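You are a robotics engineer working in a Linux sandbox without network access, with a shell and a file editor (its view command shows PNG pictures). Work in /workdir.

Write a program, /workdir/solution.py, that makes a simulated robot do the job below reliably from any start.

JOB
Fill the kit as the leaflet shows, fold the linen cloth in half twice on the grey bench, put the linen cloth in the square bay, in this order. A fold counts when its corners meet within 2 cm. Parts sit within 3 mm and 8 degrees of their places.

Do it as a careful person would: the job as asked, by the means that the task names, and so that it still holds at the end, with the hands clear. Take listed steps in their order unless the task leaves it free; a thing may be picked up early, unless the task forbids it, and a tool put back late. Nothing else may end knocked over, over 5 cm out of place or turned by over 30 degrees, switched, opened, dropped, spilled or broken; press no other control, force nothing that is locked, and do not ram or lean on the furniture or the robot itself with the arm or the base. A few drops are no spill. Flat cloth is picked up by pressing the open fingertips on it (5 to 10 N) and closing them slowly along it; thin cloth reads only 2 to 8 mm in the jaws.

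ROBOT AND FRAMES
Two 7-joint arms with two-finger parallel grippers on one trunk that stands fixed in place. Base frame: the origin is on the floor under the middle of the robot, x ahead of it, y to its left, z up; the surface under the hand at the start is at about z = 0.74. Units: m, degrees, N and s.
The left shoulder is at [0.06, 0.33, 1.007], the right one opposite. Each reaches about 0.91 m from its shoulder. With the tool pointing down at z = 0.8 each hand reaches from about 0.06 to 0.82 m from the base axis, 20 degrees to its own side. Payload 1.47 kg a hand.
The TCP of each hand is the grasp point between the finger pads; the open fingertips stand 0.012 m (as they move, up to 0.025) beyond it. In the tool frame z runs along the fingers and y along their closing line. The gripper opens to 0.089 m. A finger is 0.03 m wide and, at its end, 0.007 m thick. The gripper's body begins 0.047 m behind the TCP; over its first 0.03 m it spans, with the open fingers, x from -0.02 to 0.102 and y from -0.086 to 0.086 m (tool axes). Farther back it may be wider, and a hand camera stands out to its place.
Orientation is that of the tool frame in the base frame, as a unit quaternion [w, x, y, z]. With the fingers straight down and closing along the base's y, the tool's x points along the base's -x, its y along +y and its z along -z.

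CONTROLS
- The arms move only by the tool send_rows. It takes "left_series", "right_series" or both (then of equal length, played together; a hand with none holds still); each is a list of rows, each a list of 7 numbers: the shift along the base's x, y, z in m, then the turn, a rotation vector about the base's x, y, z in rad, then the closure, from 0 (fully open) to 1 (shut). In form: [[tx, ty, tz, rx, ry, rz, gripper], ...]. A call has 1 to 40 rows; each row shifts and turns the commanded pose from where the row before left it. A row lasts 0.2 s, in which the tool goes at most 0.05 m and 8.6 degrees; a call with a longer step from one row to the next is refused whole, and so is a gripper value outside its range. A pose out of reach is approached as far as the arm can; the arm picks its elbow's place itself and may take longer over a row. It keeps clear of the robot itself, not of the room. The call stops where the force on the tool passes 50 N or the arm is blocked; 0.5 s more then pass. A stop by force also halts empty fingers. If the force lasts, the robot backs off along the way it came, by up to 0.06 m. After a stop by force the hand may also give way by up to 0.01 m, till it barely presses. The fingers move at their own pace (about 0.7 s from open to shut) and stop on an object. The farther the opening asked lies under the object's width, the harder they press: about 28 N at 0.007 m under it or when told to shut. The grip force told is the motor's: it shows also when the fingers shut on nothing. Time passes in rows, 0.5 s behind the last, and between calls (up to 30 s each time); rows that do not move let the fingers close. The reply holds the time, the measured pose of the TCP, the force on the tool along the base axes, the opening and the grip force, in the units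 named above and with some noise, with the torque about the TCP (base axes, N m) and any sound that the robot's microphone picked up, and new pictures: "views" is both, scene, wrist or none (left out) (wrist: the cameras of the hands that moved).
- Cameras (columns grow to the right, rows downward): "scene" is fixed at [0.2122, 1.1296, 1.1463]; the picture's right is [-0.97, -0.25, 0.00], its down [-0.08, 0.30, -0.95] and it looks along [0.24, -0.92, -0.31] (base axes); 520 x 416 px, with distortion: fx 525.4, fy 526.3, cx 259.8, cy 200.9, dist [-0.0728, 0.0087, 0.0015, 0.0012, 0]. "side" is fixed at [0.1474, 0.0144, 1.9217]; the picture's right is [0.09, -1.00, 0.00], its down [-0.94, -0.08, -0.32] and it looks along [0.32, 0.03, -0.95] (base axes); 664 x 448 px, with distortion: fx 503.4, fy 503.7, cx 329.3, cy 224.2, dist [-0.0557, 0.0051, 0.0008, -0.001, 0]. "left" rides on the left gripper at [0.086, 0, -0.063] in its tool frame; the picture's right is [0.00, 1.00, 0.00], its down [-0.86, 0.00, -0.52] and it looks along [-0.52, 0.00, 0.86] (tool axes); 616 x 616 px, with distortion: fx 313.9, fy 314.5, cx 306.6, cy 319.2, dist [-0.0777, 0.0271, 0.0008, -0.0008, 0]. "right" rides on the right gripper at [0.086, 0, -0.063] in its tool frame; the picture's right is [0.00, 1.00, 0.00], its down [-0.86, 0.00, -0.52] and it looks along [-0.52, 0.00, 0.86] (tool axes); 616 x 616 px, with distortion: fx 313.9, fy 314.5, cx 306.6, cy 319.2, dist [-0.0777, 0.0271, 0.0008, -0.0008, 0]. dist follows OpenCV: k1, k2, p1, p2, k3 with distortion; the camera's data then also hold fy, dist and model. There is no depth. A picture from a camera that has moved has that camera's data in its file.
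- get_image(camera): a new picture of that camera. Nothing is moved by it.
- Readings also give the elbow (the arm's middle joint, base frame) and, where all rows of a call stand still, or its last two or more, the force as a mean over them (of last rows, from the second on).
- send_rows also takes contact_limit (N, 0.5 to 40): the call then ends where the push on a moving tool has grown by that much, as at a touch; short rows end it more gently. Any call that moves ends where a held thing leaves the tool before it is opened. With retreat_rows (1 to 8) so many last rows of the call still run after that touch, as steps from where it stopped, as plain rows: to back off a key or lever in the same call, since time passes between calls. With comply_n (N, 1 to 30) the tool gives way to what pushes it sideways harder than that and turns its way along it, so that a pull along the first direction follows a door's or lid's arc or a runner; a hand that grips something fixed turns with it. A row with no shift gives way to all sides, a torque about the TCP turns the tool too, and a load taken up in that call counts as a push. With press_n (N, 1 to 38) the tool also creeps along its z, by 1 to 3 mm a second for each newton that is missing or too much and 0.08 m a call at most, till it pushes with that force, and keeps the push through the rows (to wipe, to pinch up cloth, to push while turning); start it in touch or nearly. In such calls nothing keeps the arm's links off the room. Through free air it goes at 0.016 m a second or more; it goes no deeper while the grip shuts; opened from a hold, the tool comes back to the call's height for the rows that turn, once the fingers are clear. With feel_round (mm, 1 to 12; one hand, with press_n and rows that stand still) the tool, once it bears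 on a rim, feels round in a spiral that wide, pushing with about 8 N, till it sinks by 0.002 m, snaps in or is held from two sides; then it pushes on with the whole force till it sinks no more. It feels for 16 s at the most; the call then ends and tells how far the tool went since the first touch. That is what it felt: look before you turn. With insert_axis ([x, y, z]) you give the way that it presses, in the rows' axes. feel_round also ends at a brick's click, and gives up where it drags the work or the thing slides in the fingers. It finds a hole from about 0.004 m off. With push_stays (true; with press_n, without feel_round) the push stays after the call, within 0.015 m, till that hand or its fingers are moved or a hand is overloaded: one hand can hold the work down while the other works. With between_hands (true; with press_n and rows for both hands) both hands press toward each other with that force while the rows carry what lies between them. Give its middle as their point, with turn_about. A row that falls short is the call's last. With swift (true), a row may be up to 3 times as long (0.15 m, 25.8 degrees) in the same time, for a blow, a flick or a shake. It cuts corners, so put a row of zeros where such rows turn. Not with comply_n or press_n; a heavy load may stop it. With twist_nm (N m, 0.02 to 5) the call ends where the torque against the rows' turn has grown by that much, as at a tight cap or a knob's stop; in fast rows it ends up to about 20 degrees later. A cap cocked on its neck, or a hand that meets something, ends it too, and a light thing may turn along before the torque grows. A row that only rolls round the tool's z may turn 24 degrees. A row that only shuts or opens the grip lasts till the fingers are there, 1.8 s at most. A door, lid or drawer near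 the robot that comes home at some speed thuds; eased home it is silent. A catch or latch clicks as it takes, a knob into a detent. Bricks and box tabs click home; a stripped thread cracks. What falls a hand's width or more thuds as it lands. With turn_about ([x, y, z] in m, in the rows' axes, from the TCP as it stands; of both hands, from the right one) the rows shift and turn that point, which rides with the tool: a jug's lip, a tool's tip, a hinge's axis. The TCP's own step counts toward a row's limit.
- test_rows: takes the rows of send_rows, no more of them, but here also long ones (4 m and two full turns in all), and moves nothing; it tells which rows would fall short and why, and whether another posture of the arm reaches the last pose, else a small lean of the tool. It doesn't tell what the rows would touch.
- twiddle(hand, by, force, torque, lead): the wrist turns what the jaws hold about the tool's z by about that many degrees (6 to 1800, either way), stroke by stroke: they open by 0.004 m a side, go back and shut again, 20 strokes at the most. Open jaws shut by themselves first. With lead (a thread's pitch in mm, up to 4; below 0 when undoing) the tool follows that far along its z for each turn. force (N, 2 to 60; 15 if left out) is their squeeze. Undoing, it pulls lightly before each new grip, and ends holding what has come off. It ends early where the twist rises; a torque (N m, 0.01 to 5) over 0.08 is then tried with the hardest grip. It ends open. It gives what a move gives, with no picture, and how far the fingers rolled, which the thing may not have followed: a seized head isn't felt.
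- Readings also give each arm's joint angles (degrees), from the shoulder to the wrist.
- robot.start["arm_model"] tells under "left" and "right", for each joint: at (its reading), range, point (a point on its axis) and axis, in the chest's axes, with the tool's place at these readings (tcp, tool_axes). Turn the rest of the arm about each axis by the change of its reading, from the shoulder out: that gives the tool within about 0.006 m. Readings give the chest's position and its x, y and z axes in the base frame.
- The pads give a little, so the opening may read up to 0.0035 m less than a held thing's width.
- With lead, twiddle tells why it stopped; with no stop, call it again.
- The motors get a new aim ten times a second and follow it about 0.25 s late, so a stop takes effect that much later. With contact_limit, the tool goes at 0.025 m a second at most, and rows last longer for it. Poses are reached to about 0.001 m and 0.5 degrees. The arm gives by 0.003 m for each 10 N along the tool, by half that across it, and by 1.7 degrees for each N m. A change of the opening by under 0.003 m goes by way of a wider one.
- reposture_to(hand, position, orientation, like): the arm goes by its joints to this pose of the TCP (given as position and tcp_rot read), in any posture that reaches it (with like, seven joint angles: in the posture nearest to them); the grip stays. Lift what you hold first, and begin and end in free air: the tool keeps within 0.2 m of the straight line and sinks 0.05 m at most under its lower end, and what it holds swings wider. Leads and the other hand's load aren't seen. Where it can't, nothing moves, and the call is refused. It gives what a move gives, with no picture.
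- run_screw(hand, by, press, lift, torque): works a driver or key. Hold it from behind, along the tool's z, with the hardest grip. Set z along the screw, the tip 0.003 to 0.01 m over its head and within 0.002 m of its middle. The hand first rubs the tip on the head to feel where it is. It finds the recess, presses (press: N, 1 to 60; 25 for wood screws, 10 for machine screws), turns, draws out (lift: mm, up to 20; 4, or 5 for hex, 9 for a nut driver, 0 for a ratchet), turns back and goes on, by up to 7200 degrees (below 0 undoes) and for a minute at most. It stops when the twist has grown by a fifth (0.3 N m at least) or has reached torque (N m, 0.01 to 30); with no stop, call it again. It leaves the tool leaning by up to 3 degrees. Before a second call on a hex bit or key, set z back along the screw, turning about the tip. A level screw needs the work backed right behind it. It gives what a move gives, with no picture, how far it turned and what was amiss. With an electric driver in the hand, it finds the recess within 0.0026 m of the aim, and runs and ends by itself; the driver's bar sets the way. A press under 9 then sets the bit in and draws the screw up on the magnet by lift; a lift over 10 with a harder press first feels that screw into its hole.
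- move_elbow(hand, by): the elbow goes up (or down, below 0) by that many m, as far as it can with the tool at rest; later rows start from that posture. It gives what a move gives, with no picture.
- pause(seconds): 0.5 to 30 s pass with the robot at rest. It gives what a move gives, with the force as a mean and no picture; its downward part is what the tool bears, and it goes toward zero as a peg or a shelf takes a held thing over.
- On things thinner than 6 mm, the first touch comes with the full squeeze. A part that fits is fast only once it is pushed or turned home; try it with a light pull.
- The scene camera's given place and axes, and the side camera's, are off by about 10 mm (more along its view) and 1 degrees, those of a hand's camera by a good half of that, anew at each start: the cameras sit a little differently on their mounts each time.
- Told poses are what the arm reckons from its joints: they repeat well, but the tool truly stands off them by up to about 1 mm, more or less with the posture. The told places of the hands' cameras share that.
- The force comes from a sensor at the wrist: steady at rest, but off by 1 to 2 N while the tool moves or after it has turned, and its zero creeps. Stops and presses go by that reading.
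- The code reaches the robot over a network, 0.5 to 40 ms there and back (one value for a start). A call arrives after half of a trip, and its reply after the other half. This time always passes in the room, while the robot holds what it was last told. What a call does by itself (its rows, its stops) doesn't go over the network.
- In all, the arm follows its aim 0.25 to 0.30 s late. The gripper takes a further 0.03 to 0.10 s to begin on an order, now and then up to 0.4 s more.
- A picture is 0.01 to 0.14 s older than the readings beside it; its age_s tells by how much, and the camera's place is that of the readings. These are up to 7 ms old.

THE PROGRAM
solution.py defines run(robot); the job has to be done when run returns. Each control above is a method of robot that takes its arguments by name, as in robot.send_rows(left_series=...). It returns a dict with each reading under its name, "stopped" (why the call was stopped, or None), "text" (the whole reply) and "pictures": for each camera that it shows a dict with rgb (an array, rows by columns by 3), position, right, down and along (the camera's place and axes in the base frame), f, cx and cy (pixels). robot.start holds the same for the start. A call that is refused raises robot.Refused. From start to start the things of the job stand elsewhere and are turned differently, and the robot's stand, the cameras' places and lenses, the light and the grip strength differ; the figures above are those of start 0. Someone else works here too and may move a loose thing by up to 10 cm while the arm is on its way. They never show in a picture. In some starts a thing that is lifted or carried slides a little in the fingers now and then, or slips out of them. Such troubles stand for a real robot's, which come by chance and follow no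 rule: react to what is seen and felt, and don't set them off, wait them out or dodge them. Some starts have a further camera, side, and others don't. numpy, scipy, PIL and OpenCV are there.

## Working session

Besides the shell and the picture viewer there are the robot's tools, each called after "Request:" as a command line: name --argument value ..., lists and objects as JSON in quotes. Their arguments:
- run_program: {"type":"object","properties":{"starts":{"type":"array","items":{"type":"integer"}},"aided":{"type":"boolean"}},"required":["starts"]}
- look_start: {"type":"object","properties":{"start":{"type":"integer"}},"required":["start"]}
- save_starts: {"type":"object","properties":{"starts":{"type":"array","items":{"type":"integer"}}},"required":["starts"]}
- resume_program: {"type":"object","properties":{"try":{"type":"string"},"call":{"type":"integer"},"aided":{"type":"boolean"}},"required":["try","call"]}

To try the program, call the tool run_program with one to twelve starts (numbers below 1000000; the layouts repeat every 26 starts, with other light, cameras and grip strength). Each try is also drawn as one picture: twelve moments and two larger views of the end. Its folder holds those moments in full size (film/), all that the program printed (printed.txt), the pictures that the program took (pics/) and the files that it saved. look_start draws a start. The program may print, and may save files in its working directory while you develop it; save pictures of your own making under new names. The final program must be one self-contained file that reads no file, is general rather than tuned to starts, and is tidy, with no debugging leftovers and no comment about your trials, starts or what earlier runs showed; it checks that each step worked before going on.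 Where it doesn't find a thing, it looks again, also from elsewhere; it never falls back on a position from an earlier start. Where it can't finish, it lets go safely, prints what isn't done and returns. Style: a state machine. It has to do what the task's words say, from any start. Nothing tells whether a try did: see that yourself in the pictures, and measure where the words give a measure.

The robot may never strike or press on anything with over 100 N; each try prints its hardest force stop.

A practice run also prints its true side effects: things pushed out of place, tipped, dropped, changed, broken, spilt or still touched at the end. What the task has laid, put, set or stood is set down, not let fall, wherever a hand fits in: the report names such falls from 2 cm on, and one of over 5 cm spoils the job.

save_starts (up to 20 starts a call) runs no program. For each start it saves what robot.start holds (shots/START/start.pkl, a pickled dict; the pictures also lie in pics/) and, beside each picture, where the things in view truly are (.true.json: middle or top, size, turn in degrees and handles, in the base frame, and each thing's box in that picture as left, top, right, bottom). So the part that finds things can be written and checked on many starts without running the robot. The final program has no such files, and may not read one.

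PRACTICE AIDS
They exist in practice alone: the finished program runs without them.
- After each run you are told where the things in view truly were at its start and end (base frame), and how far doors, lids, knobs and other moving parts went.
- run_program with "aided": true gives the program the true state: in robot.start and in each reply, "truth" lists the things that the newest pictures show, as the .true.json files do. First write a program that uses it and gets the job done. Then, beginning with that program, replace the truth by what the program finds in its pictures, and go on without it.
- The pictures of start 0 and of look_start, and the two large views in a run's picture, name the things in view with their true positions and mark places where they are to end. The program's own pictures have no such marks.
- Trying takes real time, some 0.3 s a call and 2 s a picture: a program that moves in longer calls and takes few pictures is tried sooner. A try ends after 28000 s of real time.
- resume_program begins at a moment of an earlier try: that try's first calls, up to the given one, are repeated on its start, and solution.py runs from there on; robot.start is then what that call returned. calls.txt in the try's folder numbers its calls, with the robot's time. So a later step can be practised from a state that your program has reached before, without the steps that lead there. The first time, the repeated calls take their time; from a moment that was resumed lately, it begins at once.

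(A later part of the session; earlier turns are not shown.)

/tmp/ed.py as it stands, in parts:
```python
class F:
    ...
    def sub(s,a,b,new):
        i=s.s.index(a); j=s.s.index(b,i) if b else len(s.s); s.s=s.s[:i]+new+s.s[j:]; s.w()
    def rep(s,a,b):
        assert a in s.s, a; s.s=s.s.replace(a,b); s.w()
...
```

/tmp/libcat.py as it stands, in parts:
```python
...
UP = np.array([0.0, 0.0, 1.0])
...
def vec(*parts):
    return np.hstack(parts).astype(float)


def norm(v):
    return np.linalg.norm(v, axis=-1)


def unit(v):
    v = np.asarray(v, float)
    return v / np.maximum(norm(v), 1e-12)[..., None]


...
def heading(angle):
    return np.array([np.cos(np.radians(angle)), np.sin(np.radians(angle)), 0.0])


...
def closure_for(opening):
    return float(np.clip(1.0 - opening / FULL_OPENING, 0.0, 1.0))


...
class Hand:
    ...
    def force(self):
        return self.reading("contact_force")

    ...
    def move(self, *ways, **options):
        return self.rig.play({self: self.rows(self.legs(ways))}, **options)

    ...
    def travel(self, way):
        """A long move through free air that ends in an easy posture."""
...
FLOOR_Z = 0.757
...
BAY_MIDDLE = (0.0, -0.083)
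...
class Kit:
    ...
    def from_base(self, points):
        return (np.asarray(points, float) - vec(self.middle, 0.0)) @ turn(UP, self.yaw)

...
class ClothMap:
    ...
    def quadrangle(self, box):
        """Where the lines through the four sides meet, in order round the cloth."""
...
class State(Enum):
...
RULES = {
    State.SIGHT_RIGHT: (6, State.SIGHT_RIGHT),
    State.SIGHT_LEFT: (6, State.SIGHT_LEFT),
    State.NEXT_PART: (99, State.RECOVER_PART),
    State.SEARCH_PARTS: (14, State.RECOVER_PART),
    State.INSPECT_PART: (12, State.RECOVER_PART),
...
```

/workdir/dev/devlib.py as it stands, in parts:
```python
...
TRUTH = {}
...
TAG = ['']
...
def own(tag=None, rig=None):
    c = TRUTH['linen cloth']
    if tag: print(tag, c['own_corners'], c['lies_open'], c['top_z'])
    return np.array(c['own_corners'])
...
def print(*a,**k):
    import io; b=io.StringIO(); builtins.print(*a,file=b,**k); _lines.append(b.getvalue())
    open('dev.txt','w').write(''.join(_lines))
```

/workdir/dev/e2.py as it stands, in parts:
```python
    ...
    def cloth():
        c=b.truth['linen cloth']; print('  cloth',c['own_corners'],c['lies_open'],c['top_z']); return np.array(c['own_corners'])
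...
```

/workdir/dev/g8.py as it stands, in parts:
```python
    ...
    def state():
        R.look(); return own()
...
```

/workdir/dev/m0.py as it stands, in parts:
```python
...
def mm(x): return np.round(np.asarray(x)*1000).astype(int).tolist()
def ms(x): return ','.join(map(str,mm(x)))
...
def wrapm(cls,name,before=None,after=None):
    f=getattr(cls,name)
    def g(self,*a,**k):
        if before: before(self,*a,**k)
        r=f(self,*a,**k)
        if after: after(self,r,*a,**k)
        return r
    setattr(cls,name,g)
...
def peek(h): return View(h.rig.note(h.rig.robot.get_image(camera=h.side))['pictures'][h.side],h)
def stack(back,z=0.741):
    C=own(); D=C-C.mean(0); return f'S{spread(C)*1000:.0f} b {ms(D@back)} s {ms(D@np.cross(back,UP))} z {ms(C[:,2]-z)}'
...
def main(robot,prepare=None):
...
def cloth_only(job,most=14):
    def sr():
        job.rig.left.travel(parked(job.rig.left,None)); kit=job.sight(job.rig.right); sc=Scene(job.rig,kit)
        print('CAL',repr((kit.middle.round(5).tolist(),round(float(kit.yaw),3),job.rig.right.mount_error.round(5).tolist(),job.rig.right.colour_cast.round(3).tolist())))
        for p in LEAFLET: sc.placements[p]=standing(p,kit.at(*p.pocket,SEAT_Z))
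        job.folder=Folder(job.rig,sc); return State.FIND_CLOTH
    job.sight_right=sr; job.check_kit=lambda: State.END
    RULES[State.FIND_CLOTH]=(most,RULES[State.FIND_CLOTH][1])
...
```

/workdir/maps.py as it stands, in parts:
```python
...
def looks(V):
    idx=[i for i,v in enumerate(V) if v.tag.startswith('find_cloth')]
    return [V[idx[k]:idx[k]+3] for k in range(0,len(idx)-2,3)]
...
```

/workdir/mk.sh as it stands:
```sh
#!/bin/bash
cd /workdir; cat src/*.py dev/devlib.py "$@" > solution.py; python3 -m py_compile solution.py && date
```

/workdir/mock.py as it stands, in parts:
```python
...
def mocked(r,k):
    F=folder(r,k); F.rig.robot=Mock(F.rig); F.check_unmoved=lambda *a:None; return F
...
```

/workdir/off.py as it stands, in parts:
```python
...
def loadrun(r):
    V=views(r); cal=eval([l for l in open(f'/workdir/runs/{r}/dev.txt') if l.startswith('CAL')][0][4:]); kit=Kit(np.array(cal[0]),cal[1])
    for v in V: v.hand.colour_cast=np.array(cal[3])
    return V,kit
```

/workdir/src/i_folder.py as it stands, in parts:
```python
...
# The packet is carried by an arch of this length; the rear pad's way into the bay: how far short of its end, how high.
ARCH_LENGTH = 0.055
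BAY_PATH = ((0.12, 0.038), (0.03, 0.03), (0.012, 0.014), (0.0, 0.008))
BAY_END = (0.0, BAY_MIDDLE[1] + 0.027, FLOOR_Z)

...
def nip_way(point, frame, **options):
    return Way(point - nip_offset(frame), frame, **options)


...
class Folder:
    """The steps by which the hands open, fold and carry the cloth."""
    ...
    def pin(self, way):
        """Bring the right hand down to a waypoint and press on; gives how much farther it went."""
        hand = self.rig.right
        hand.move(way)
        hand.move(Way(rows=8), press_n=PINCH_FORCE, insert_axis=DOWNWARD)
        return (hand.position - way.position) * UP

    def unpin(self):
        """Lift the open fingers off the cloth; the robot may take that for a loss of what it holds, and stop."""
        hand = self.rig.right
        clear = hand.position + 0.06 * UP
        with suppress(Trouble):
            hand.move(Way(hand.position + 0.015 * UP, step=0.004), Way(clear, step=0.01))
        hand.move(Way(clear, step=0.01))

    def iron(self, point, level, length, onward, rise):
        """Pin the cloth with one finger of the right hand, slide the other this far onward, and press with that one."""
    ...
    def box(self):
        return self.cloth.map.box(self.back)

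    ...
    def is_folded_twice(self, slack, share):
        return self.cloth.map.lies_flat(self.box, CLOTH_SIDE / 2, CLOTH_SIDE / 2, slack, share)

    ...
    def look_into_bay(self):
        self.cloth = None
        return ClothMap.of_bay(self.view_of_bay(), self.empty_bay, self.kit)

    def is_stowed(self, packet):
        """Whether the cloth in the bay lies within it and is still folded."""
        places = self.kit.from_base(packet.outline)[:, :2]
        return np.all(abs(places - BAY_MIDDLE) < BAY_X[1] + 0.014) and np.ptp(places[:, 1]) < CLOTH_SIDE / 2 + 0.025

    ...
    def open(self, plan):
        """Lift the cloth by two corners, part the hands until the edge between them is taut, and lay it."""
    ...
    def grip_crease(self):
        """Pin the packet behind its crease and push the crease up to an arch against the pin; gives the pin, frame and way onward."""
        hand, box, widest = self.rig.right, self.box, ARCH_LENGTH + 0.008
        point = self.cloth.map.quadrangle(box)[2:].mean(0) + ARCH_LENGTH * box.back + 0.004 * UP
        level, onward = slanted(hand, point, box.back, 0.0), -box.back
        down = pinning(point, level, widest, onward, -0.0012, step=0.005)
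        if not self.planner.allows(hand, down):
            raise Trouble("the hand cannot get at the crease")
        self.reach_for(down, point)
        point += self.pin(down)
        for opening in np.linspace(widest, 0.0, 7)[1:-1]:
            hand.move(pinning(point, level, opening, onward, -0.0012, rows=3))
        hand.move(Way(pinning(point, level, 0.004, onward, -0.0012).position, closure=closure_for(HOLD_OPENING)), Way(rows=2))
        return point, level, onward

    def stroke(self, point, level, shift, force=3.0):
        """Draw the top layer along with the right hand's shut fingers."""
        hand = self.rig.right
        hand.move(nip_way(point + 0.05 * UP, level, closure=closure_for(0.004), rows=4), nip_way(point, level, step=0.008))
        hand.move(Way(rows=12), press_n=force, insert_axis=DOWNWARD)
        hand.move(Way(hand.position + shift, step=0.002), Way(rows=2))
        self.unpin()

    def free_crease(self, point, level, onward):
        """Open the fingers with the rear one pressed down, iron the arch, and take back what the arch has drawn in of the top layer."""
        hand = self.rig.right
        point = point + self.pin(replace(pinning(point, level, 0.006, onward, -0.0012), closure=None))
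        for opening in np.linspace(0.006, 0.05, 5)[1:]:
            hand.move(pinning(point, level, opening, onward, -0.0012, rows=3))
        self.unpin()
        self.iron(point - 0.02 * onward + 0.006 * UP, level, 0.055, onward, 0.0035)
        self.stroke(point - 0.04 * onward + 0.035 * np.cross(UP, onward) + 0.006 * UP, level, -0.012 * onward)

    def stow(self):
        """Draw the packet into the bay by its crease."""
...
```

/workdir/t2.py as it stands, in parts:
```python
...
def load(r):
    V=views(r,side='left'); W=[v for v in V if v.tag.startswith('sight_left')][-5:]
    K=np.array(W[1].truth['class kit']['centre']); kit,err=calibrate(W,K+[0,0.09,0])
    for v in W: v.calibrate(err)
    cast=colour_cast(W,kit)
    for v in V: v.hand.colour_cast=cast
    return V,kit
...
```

```bash
cd /workdir && cat src/a_base.py src/b_motion.py
```

```text
"""Fill the class kit, fold the linen cloth twice and lay it in the square bay.

The job runs as a state machine (class Job, at the end).  Everything is found
with the two hand cameras, which are first calibrated on the kit's pockets.
Lengths are in metres and angles in degrees unless a name says otherwise.
"""
import itertools
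from collections import Counter
from contextlib import suppress
from dataclasses import dataclass, replace
from enum import Enum, auto
from functools import cached_property, lru_cache

import cv2
import numpy as np
from scipy import ndimage
from scipy.optimize import least_squares
from scipy.spatial.transform import Rotation


class Trouble(Exception):
    """A step did not work; the state machine decides what follows."""


# --------------------------------------------------------------------------
# Geometry
# --------------------------------------------------------------------------

UP = np.array([0.0, 0.0, 1.0])
TOOL_DOWN = np.diag([-1.0, 1.0, -1.0])


def vec(*parts):
    return np.hstack(parts).astype(float)


def norm(v):
    return np.linalg.norm(v, axis=-1)


def unit(v):
    v = np.asarray(v, float)
    return v / np.maximum(norm(v), 1e-12)[..., None]


def wrap(angle):
    return (angle + 180.0) % 360.0 - 180.0


def bearing(v):
    return np.degrees(np.arctan2(v[..., 1], v[..., 0]))


def heading(angle):
    return np.array([np.cos(np.radians(angle)), np.sin(np.radians(angle)), 0.0])


def angle_between(a, b):
    return np.degrees(np.arccos(np.clip(unit(a) @ unit(b), -1.0, 1.0)))


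def turn(axis, angle):
    return from_rotvec(unit(axis) * np.radians(angle))


def from_rotvec(v):
    return cv2.Rodrigues(np.asarray(v, float))[0]


def to_rotvec(matrix):
    return Rotation.from_matrix(matrix).as_rotvec()


def swing(a, b):
    """Rotation vector of the least turn that takes direction a to direction b."""
    return unit(np.cross(a, b)) * np.radians(angle_between(a, b))


def tool_frame(yaw, lean=0.0):
    """Fingers down with the camera toward -heading(yaw); lean tips them under the camera."""
    return turn(UP, yaw) @ turn([0, 1, 0], lean) @ TOOL_DOWN


def yaw_and_swing(frame):
    tip = swing(-UP, frame[:, 2])
    return bearing(-(from_rotvec(-tip) @ frame)[:, 0]), tip


# --------------------------------------------------------------------------
# Arms
# --------------------------------------------------------------------------

FULL_OPENING = 0.0887
TIP_BEYOND_TCP = 0.025
WRIST_BEHIND_TCP = 0.247
WRIST_OFFSET = 0.076
# How far the wrist may be from the shoulder; folded closer, the right arm would put its elbow out to the wall.
WRIST_RANGE = {"left": (0.165, 0.640), "right": (0.215, 0.640)}
UPPER_ARM, FOREARM = 0.298, 0.351
ROW_SHIFT = 0.04
ROW_TURN = 8.0
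ROWS_PER_CALL = 40


def closure_for(opening):
    return float(np.clip(1.0 - opening / FULL_OPENING, 0.0, 1.0))


def tip_beyond(opening):
    """The fingers swing: the wider they stand, the less they reach beyond the TCP."""
    return TIP_BEYOND_TCP - 9.3 * (opening / 2 - 0.007) ** 2


def gripper_boxes(opening):
    """The gripper as boxes in the tool frame, each as its low and its high corner."""
    half, tip = opening / 2, tip_beyond(opening)
    finger = [((-0.0155, half, tip - 0.010), (0.0155, half + 0.0075, tip)),
              ((-0.0160, half, tip - 0.050), (0.0160, half + 0.0135, tip - 0.010)),
              ((-0.0160, half, tip - 0.058), (0.0160, half + 0.0300, tip - 0.044)),
              ((-0.0160, half, tip - 0.100), (0.0160, half + 0.0500, tip - 0.056))]
    mirrored = [((low[0], -high[1], low[2]), (high[0], -low[1], high[2])) for low, high in finger]
    body = [((-0.024, -0.052, -0.080), (0.024, 0.052, -0.046)),
            ((-0.057, -0.052, -0.250), (0.060, 0.052, -0.078)),
            ((0.060, -0.026, -0.120), (0.106, 0.026, -0.060))]
    return np.array(finger + mirrored + body)


def gripper_points(position, frame, opening):
    boxes = gripper_boxes(opening)
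    shares = np.array(list(itertools.product((0, 0.25, 0.5, 0.75, 1), (0, 0.5, 1), (0, 0.5, 1))))
    return position + (boxes[:, :1] + shares * (boxes[:, 1:] - boxes[:, :1])).reshape(-1, 3) @ frame.T


class Chain:
    """An arm's joints, from the model that the robot tells at the start."""

    def __init__(self, model, chest):
        self.rest = vec(model["at"])
        self.points = np.array(model["point"]) + vec(chest)
        self.axes = unit(model["axis"])
        self.limits = np.array(model["range"]).T
        self.tcp, self.frame = vec(model["tcp"]) + vec(chest), np.array(model["tool_axes"]).T

    def pose(self, angles):
        """Place and frame of the tool, and point and axis of each joint."""
        frame, shift, points, axes = np.eye(3), np.zeros(3), [], []
        for point, axis, angle in zip(self.points, self.axes, angles - self.rest):
            points.append(frame @ point + shift)
            axes.append(frame @ axis)
            frame = frame @ turn(axis, angle)
            shift = points[-1] - frame @ point
        return frame @ self.tcp + shift, frame @ self.frame, np.array(points), np.array(axes)

    def solve(self, position, frame, angles, free=np.ones(7)):
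        """Joint angles for a pose, found from the given ones; None if there are none."""
        for _ in range(60):
            at, turned, points, axes = self.pose(angles)
            error = vec(position - at, 0.3 * to_rotvec(frame @ turned.T))
            if norm(error) < 1e-3:
                return angles
            jacobian = np.vstack([np.cross(axes, at - points).T, 0.3 * axes.T]) * free
            step = jacobian.T @ np.linalg.solve(jacobian @ jacobian.T + 1e-4 * np.eye(6), error)
            angles = np.clip(angles + np.degrees(step) * min(1.0, 0.3 / (abs(step).max() + 1e-9)), *self.limits)
        return None

    def elbow(self, angles):
        return self.pose(angles)[2][2]


@dataclass
class Way:
    """A waypoint; what is left out stays as it is."""
    position: np.ndarray = None
    frame: np.ndarray = None
    closure: float = None
    step: float = ROW_SHIFT
    rows: int = 1


class Hand:
    """One arm with its gripper and camera; keeps track of the commanded pose."""

    def __init__(self, rig, side):
        self.rig, self.side = rig, side
        model = rig.state["arm_model"][side]
        self.chain = Chain(model, rig.state["chest position"])
        self.shoulder = self.chain.points[0]
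        self.mirror = np.sign(self.chain.axes[0, 2])
        self.closure = closure_for(self.opening)
        self.mount_error, self.colour_cast = np.zeros(6), np.zeros(2)
        self.resync()

    def reading(self, name):
        return np.array(self.rig.state[f"{self.side}_{name}"], float)

    @property
    def opening(self):
        return float(self.reading("opening"))

    @property
    def force(self):
        return self.reading("contact_force")

    def measured(self):
        w, x, y, z = self.reading("tcp_rot")
        return self.reading("position"), Rotation.from_quat([x, y, z, w]).as_matrix()

    def resync(self):
        self.position, self.frame = self.measured()

    def azimuth(self, position, frame):
        return bearing(position - WRIST_BEHIND_TCP * frame[:, 2] - self.shoulder)

    def roll(self, position, frame):
        """How far a pose turns the last joint from the middle of its range."""
        return wrap(yaw_and_swing(frame)[0] - self.azimuth(position, frame) - 180.0)

    def reach_margin(self, position, frame):
        """Distance by which a pose lies inside the arm's range."""
        along = frame[:, 2]
        arm = position - WRIST_BEHIND_TCP * along - self.shoulder
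        ahead = arm @ along
        span = np.hypot(ahead, norm(arm - ahead * along) - WRIST_OFFSET)
        least, most = WRIST_RANGE[self.side]
        return min(span - least, most - span)

    def skeleton(self, position, frame):
        """Points along the middle of the links from the elbow to the gripper, with the elbow high."""
        along = frame[:, 2]
        knuckle = position - WRIST_BEHIND_TCP * along
        wrist = knuckle + WRIST_OFFSET * unit(np.cross(along, np.cross(along, knuckle - self.shoulder)))
        span, outward = norm(wrist - self.shoulder), unit(wrist - self.shoulder)
        ahead = min((UPPER_ARM ** 2 - FOREARM ** 2 + span ** 2) / (2 * span), UPPER_ARM)
        elbow = self.shoulder + ahead * outward + np.sqrt(UPPER_ARM ** 2 - ahead ** 2) * unit(UP - outward[2] * outward)
        return np.vstack([np.linspace(elbow, wrist, 9), np.linspace(knuckle, position - 0.11 * along, 4)])

    def can_take(self, position, frame, margin=0.0):
        return self.reach_margin(position, frame) > margin and abs(self.roll(position, frame)) < 160.0

    def within_reach(self, way, margin=0.02):
        """The waypoint, drawn in or out as far as the arm's range asks."""
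        outward = heading(bearing(way.position - self.shoulder))
        for shift in sorted(np.arange(-0.3, 0.2, 0.01), key=abs):
            if self.reach_margin(way.position + shift * outward, way.frame) > margin:
                return replace(way, position=way.position + shift * outward)
        raise Trouble("a pose was out of reach")

    def legs(self, ways):
        """Start and end of each leg, with yaws unwound so that the last joint stays in range."""
        yaw, tip = yaw_and_swing(self.frame)
        middle = self.azimuth(self.position, self.frame) - 180.0
        guess = middle - self.mirror * self.reading("joint angles")[6]
        here = vec(self.position, guess + wrap(yaw - guess), tip, self.closure)
        frame, legs = self.frame, []
        for way in ways:
            there = here.copy()
            if way.position is not None:
                there[:3] = way.position
            if way.frame is not None:
                frame = way.frame
                yaw, there[4:7] = yaw_and_swing(frame)
                middle += wrap(self.azimuth(there[:3], frame) - 180.0 - middle)
                there[3] = middle + wrap(yaw - middle)
            if way.closure is not None:
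                there[7] = way.closure
            turned = abs(there[3] - here[3]) + np.degrees(norm(there[4:7] - here[4:7]))
            count = max(way.rows, norm(there[:3] - here[:3]) / way.step, turned / ROW_TURN)
            legs.append((here, there, int(np.ceil(count - 1e-6))))
            here = there
        return legs

    def halfway(self, way):
        at = np.mean(self.legs([way])[0][:2], 0)
        return replace(way, position=at[:3], frame=from_rotvec(at[4:7]) @ tool_frame(at[3]))

    def rows(self, legs):
        """Rows for send_rows, each with the commanded pose it leads to."""
        position, frame, rows = self.position, self.frame, []
        for here, there, count in legs:
            for share in np.arange(1, count + 1) / count:
                at = here + (there - here) * share
                new_frame = from_rotvec(at[4:7]) @ tool_frame(at[3])
                row = vec(at[:3] - position, to_rotvec(new_frame @ frame.T), np.clip(at[7], 0.0, 1.0))
                position, frame = at[:3], new_frame
                rows.append((row.tolist(), position, frame))
        return rows

    def move(self, *ways, **options):
        return self.rig.play({self: self.rows(self.legs(ways))}, **options)

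    def easy_posture(self, position, frame):
        """Joint angles for a pose, with the elbow high and not outside the shoulder."""
        def awkwardness(angles):
            elbow = self.chain.elbow(angles) - self.shoulder
            return 4.0 * max(0.0, -self.mirror * elbow[1]) + abs(angles[2]) / 1000.0

        azimuth, roll = self.azimuth(position, frame), self.roll(position, frame)
        postures = []
        for twist in (0.0, -20.0, 20.0, -40.0, 40.0):
            guess = vec(self.mirror * azimuth - twist, 0, twist, 90, 0, 80, -self.mirror * roll)
            postures.append(self.chain.solve(position, frame, guess, free=vec(1, 1, 0, 1, 1, 1, 1)))
        return min((angles for angles in postures if angles is not None), key=awkwardness, default=None)

    def travel(self, way):
        """A long move through free air that ends in an easy posture."""
        angles = self.easy_posture(way.position, way.frame)
        if angles is None:
            raise Trouble("a pose was out of reach")
        x, y, z, w = Rotation.from_matrix(way.frame).as_quat()
        try:
            reply = self.rig.note(self.rig.robot.reposture_to(
                hand=self.side, position=way.position.tolist(), orientation=[w, x, y, z], like=angles.tolist()))
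        except self.rig.robot.Refused as refusal:
            raise Trouble(f"move refused: {refusal}") from None
        self.resync()
        if reply["stopped"]:
            raise Trouble(reply["stopped"])

    def feasible(self, *ways):
        rows = [row for row, _, _ in self.rows(self.legs(ways))][:ROWS_PER_CALL]
        reply = self.rig.robot.test_rows(**{f"{self.side}_series": rows})
        return "would fall short" not in reply["text"]

    def look(self):
        self.rig.wait(0.5)
        reply = self.rig.note(self.rig.robot.get_image(camera=self.side))
        return View(reply["pictures"][self.side], self)


class Rig:
    """The robot with its latest readings."""

    def __init__(self, robot):
        self.robot = robot
        self.state = dict(robot.start)
        self.left, self.right = Hand(self, "left"), Hand(self, "right")

    def note(self, reply):
        self.state.update(reply)
        return reply

    def wait(self, seconds):
        self.note(self.robot.pause(seconds=seconds))

    def together(self, ways, **options):
        """Move the hands so that each passes its waypoints at the same moments as the other."""
        legs = {hand: hand.legs(own) for hand, own in ways.items()}
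        counts = np.max([[leg[2] for leg in own] for own in legs.values()], 0)
        return self.play({hand: hand.rows([(*leg[:2], count) for leg, count in zip(own, counts)])
                          for hand, own in legs.items()}, **options)

    def play(self, plans, **options):
        """Send the rows.  True where a touch that was asked for ended the move."""
        for first in range(0, len(next(iter(plans.values()))), ROWS_PER_CALL):
            part = {hand: rows[first:first + ROWS_PER_CALL] for hand, rows in plans.items()}
            series = {f"{hand.side}_series": [row[0] for row in rows] for hand, rows in part.items()}
            try:
                reply = self.note(self.robot.send_rows(views="none", **series, **options))
            except self.robot.Refused as refusal:
                raise Trouble(f"move refused: {refusal}") from None
            short = "out of reach" in reply["text"]
            for hand, rows in part.items():
                row, hand.position, hand.frame = rows[-1]
                hand.closure = row[6]
                if reply["stopped"] or short or "press_n" in options:
                    hand.resync()
            if reply["stopped"] and ("as much as was asked" in reply["stopped"] or "feel_round" in options):
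                return True
            if reply["stopped"] or short:
                raise Trouble(reply["stopped"] or "a pose was out of reach")
        return False
```

```bash
cd /workdir && cp -r src src_bak_2015 && cat > /tmp/e.py <<'E'
from ed import F
f=F('i_folder.py')
f.sub('    def stroke(self, point','    def free_crease','')
f.rep('''"""Open the fingers with the rear one pressed down, iron the arch, and take back what the arch has drawn in of the top layer."""''','''"""Open the fingers with the rear one pressed down, so that the arch unrolls."""''')
f.rep('''        self.iron(point - 0.02 * onward + 0.006 * UP, level, 0.055, onward, 0.0035)
        self.stroke(point - 0.04 * onward + 0.035 * np.cross(UP, onward) + 0.006 * UP, level, -0.012 * onward)
''','')
f.rep("np.linspace(0.006, 0.05, 5)[1:]","np.linspace(0.006, ARCH_LENGTH, 5)[1:]")
f.rep('''        point = self.cloth.map.quadrangle(box)[2:].mean(0) + ARCH_LENGTH * box.back + 0.004 * UP
''','''        near, far = sorted(self.cloth.map.quadrangle(box)[2:], key=lambda end: end[0])
        point = far + ARCH_INSET * unit(near - far) + ARCH_LENGTH * box.back + 0.004 * UP
''')
f.rep('''ARCH_LENGTH = 0.055
''','''ARCH_LENGTH = 0.055
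ARCH_INSET = 0.045
''')
f.rep("BAY_END = (0.0, BAY_MIDDLE[1] + 0.027, FLOOR_Z)","BAY_END = (0.07 - ARCH_INSET, BAY_MIDDLE[1] + 0.076 - ARCH_LENGTH, FLOOR_Z)")
E
PYTHONPATH=/tmp python3 /tmp/e.py; cat /tmp/ed.py | head -20; sed -n '/def grip_crease/,$p' src/i_folder.py | head -40
python3 - <<'E'
import json,glob
V={57:(28,55),64:(28,55),69:(28,55),65:(45,55),66:(45,55),27:(45,55),42:(28,44),72:(28,44),46:(70,46),31:(70,72),38:(70,72),43:(70,46)}
K={}
for s,v in V.items():
    f=sorted(glob.glob(f'/workdir/runs/*_start{s}/pics/000_scene.json'))
    if f: K[s]=(json.load(open(f[-1]))['position'],v)
    else: print('no',s)
open('/workdir/dev/m4k.py','w').write('KEYS='+repr(K)+'\n'); print(K)
E
cat > dev/m4.py <<'E'
def show(tag,F):
    h=F.rig.right; peek(h); inbay=F.kit.from_base(h.position)[1]>-0.2; z=0.758 if inbay else 0.741
    print(f'   {tag} {h.opening*1000:.1f} F{h.force[2]:.0f}',stack(heading(-90),z),'at',ms(F.kit.from_base(own().mean(0))[:2]-BAY_MIDDLE),'top',mm(TRUTH['linen cloth']['top_z']-z))
wrapm(Folder,'grip_crease',after=lambda F,r:show('grip',F))
def _more(F,r,point,level,onward):
    show('free',F); h=F.rig.right
    if F.kit.from_base(point)[1]>-0.2:
        F.is_stowed(F.look_into_bay()); h.travel(nip_way(point+0.1*UP,level)); p=point+0.35*ARCH_LENGTH*onward
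        h.move(nip_way(p+0.05*UP,level,closure=closure_for(0.004),rows=4)); F.pin(nip_way(p+0.003*UP,level,step=0.008)); F.unpin(); show('pat',F)
wrapm(Folder,'free_crease',before=lambda F,*a:show('in',F),after=_more)
_co=Folder.close_on
def co(F,downs):
    _co(F,downs)
    if TAG[0]=='open_cloth' and (len(downs)==1 or not all(map(holds_cloth,downs))): print('   closed',' '.join(f'{h.side} {h.opening*1000:.1f}' for h in downs))
Folder.close_on=co
def prep(job):
    global ARCH_INSET,ARCH_LENGTH,BAY_END
    p=vec(job.rig.robot.start['pictures']['scene']['position'])
    s=min(KEYS,key=lambda s:norm(p-KEYS[s][0])); ARCH_INSET,ARCH_LENGTH=np.array(KEYS[s][1])/1000; print('VARIANT',s,KEYS[s][1])
    BAY_END = (0.07 - ARCH_INSET, BAY_MIDDLE[1] + 0.076 - ARCH_LENGTH, FLOOR_Z)
    cloth_only(job,30)
    job.check_bay=job.give_up=lambda: State.END
    for n in ('open_cloth','drape_cloth','flatten_cloth','square_cloth'):
        def w(f): return lambda: State.END if job.visits[State.FOLD_ONCE,None] or job.rig.state['t']>260 else f()
        setattr(job,n,w(getattr(job,n)))
    f0=job.fold_once
    job.fold_once=lambda: State.END if job.rig.state['t']>285 else f0()
    RULES[State.STOW_CLOTH]=(1,State.END)
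def run(robot): main(robot,prep)
E
./mk.sh dev/m0.py dev/m4k.py dev/m4.py; cat mock.py | head -60
```

```text
class F:
    def __init__(s,n): s.p='/workdir/'+(n if '/' in n else 'src/'+n); s.s=open(s.p).read()
    def sub(s,a,b,new):
        i=s.s.index(a); j=s.s.index(b,i) if b else len(s.s); s.s=s.s[:i]+new+s.s[j:]; s.w()
    def rep(s,a,b):
        assert a in s.s, a; s.s=s.s.replace(a,b); s.w()
    def w(s): open(s.p,'w').write(s.s)
    def grip_crease(self):
        """Pin the packet behind its crease and push the crease up to an arch against the pin; gives the pin, frame and way onward."""
        hand, box, widest = self.rig.right, self.box, ARCH_LENGTH + 0.008
        near, far = sorted(self.cloth.map.quadrangle(box)[2:], key=lambda end: end[0])
        point = far + ARCH_INSET * unit(near - far) + ARCH_LENGTH * box.back + 0.004 * UP
        level, onward = slanted(hand, point, box.back, 0.0), -box.back
        down = pinning(point, level, widest, onward, -0.0012, step=0.005)
        if not self.planner.allows(hand, down):
            raise Trouble("the hand cannot get at the crease")
        self.reach_for(down, point)
        point += self.pin(down)
        for opening in np.linspace(widest, 0.0, 7)[1:-1]:
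            hand.move(pinning(point, level, opening, onward, -0.0012, rows=3))
        hand.move(Way(pinning(point, level, 0.004, onward, -0.0012).position, closure=closure_for(HOLD_OPENING)), Way(rows=2))
        return point, level, onward

    def free_crease(self, point, level, onward):
        """Open the fingers with the rear one pressed down, so that the arch unrolls."""
        hand = self.rig.right
        point = point + self.pin(replace(pinning(point, level, 0.006, onward, -0.0012), closure=None))
        for opening in np.linspace(0.006, ARCH_LENGTH, 5)[1:]:
            hand.move(pinning(point, level, opening, onward, -0.0012, rows=3))
        self.unpin()

    def stow(self):
        """Draw the packet into the bay by its crease."""
        hand, end, inward = self.rig.right, self.kit.at(*BAY_END), heading(self.kit.yaw + 90.0)
        point, level, onward = self.grip_crease()
        if not 0.003 < hand.opening < 0.018:
            self.free_crease(point + 0.003 * UP, level, onward)
            raise Trouble("the fingers did not get all layers")
        squared = turn(UP, bearing(inward) - bearing(onward)) @ level
        ways = [pinning(point + 0.05 * UP + 0.04 * onward, level, 0.006, onward, -0.0012, step=0.005),
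                *(pinning(end - short * inward + height * UP, squared, 0.006, inward, -0.0012, step=0.008) for short, height in BAY_PATH)]
        hand.move(*(replace(way, closure=None) for way in ways), Way(rows=2))
        self.check_held(hand)
        self.free_crease(end + BAY_PATH[-1][1] * UP, squared, inward)


{57: ([-0.1876, 1.3426, 1.3445], (28, 55)), 64: ([0.1769, 1.1013, 1.1684], (28, 55)), 69: ([-0.0366, 0.879, 1.3288], (28, 55)), 65: ([-0.1489, 0.9375, 1.1781], (45, 55)), 66: ([-0.5499, 2.0902, 1.741], (45, 55)), 27: ([-0.059, 0.9978, 1.1508], (45, 55)), 42: ([0.0979, 0.8488, 1.2261], (28, 44)), 72: ([-0.1638, 0.8521, 1.1872], (28, 44)), 46: ([-0.043, 1.2175, 1.2108], (70, 46)), 31: ([0.0926, 1.1738, 1.1153], (70, 72)), 38: ([0.1595, 1.1517, 1.2617], (70, 72)), 43: ([0.2921, 1.1045, 1.0614], (70, 46))}
from offf import *
class Mock:
    class Refused(Exception): pass
    def __init__(s,rig): s.rig=rig; s.rows=0; s.calls=0
    def pose(s,side,p,R):
        x,y,z,w=Rotation.from_matrix(R).as_quat(); return {f'{side}_position':p.tolist(),f'{side}_tcp_rot':[w,x,y,z]}
    def send_rows(s,views=None,left_series=None,right_series=None,**o):
        out=dict(stopped=None,text=''); s.calls+=1
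        for side,ser in (('left',left_series),('right',right_series)):
            if not ser: continue
            h=getattr(s.rig,side); p,R=h.measured()
            for r in ser:
                assert norm(r[:3])<=0.05 and np.degrees(norm(r[3:6]))<=8.6 and 0<=r[6]<=1,r
                p=p+r[:3]; R=from_rotvec(r[3:6])@R
            s.rows+=len(ser); out.update(s.pose(side,p,R)); out[f'{side}_opening']=max(FULL_OPENING*(1-r[6]),0.0045)
            ang=h.easy_posture(p,R)
            if ang is not None: out[f'{side}_joint angles']=ang.tolist()
            if VERB: print('   ',side,len(ser),p.round(4),np.round(yaw_and_swing(R)[0]),np.degrees(yaw_and_swing(R)[1]).round(1),round(FULL_OPENING*(1-r[6]),4),o)
        return out
    def reposture_to(s,hand,position,orientation,like):
        w,x,y,z=orientation
        return dict(stopped=None,text='',**s.pose(hand,vec(position),Rotation.from_quat([x,y,z,w]).as_matrix()),**{f'{hand}_joint angles':like})
    def pause(s,seconds): return dict(stopped=None,text='')
VERB=False
def mocked(r,k):
    F=folder(r,k); F.rig.robot=Mock(F.rig); F.check_unmoved=lambda *a:None; return F
if __name__=='__main__':
    import traceback
    for r in sorted(glob.glob('runs/113_*')):
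        r=r[5:]
        try: V,kit=loadrun(r)
        except Exception as e: print(r,'no',e); continue
        for k in range(len(looks(V))):
            try: F=mocked(r,k)
            except Trouble as t: print(r,k,t); continue
            g=F.worst_corner()[0]; s=f'{r} {k} a{F.cloth.map.area/CLOTH_SIDE**2:.2f} gap {g*1000:.0f} open {F.is_open()}'
            for name,ok in (('flatten',0.017<g<0.06),('smooth',F.is_folded_twice(0.016,0.9)),('stow',F.is_folded_twice(0.011,0.935))):
                if ok:
                    try: getattr(F,name)(); s+=f' {name} ok({F.rig.robot.rows})'
                    except Trouble as t: s+=f' {name} T {t}'
            print(s)
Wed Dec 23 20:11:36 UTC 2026
```

```bash
cd /workdir && sed -i 's/if not 0.003 < hand.opening < 0.018:/if not 0.0015 < hand.opening < 0.02:/' src/i_folder.py && ./mk.sh dev/m0.py dev/m4k.py dev/m4.py && cat > /tmp/t.py <<'E'
import mock
from mock import *
for r in ('118_start57','118_start69'):
    V,kit=loadrun(r); k=len(looks(V))-1
    F=mocked(r,k); mock.VERB=r.endswith('69'); F.back=heading(-90); print(F.is_folded_twice(0.011,0.935)); F.stow()
E
./py /tmp/t.py 2>&1 | cut -c1-120 | tail -28; python3 -c "import ast;ast.parse(open('/workdir/solution.py').read())"
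```

```text
True
True
    right 1 [ 0.5429 -0.2215  0.9802] 110.0 [-3.5 -1.4  0. ] 0.063 {}
    right 5 [ 0.5376 -0.1875  0.7829] -174.0 [-1.  -0.1  0. ] 0.063 {}
    right 4 [ 0.5376 -0.1875  0.7629] -174.0 [-1.  -0.1  0. ] 0.063 {}
    right 8 [ 0.5376 -0.1875  0.7629] -174.0 [-1.  -0.1  0. ] 0.063 {'press_n': 7.0, 'insert_axis': [0.0, 0.0, -1.0]}
    right 3 [ 0.5382 -0.1926  0.765 ] -174.0 [-1.1 -0.1  0. ] 0.0525 {}
    right 3 [ 0.5387 -0.1977  0.7667] -174.0 [-1.4 -0.2  0. ] 0.042 {}
    right 3 [ 0.5393 -0.2027  0.7678] -174.0 [-1.8 -0.2  0. ] 0.0315 {}
    right 3 [ 0.5398 -0.2076  0.7684] -174.0 [-2.4 -0.3  0. ] 0.021 {}
    right 3 [ 0.5404 -0.2122  0.7686] -174.0 [-3.9 -0.4  0. ] 0.0105 {}
    right 3 [ 0.5406 -0.2145  0.7684] -174.0 [-3.9 -0.4  0. ] 0.001 {}
    right 40 [0.5872 0.0259 0.8128] 180.0 [-5.3  0.   0. ] 0.001 {}
    right 10 [0.5872 0.0709 0.7895] 180.0 [-5.3  0.   0. ] 0.001 {}
    right 1 [0.5872 0.0709 0.7895] 180.0 [-5.3  0.   0. ] 0.001 {}
    right 8 [0.5872 0.0709 0.7895] 180.0 [-5.3  0.   0. ] 0.001 {'press_n': 7.0, 'insert_axis': [0.0, 0.0, -1.0]}
    right 3 [0.5872 0.0759 0.7895] 180.0 [-2.7  0.   0. ] 0.0182 {}
    right 3 [0.5872 0.0816 0.7889] 180.0 [-1.8  0.   0. ] 0.0305 {}
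    right 3 [0.5872 0.0875 0.7876] 180.0 [-1.4  0.   0. ] 0.0428 {}
    right 3 [0.5872 0.0935 0.7856] 180.0 [-1.1  0.   0. ] 0.055 {}
    right 9 [0.5872 0.0935 0.8456] 180.0 [-1.1  0.   0. ] 0.055 {}
    right 1 [0.5872 0.0935 0.8456] 180.0 [-1.1  0.   0. ] 0.055 {}
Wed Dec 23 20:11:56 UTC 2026
```

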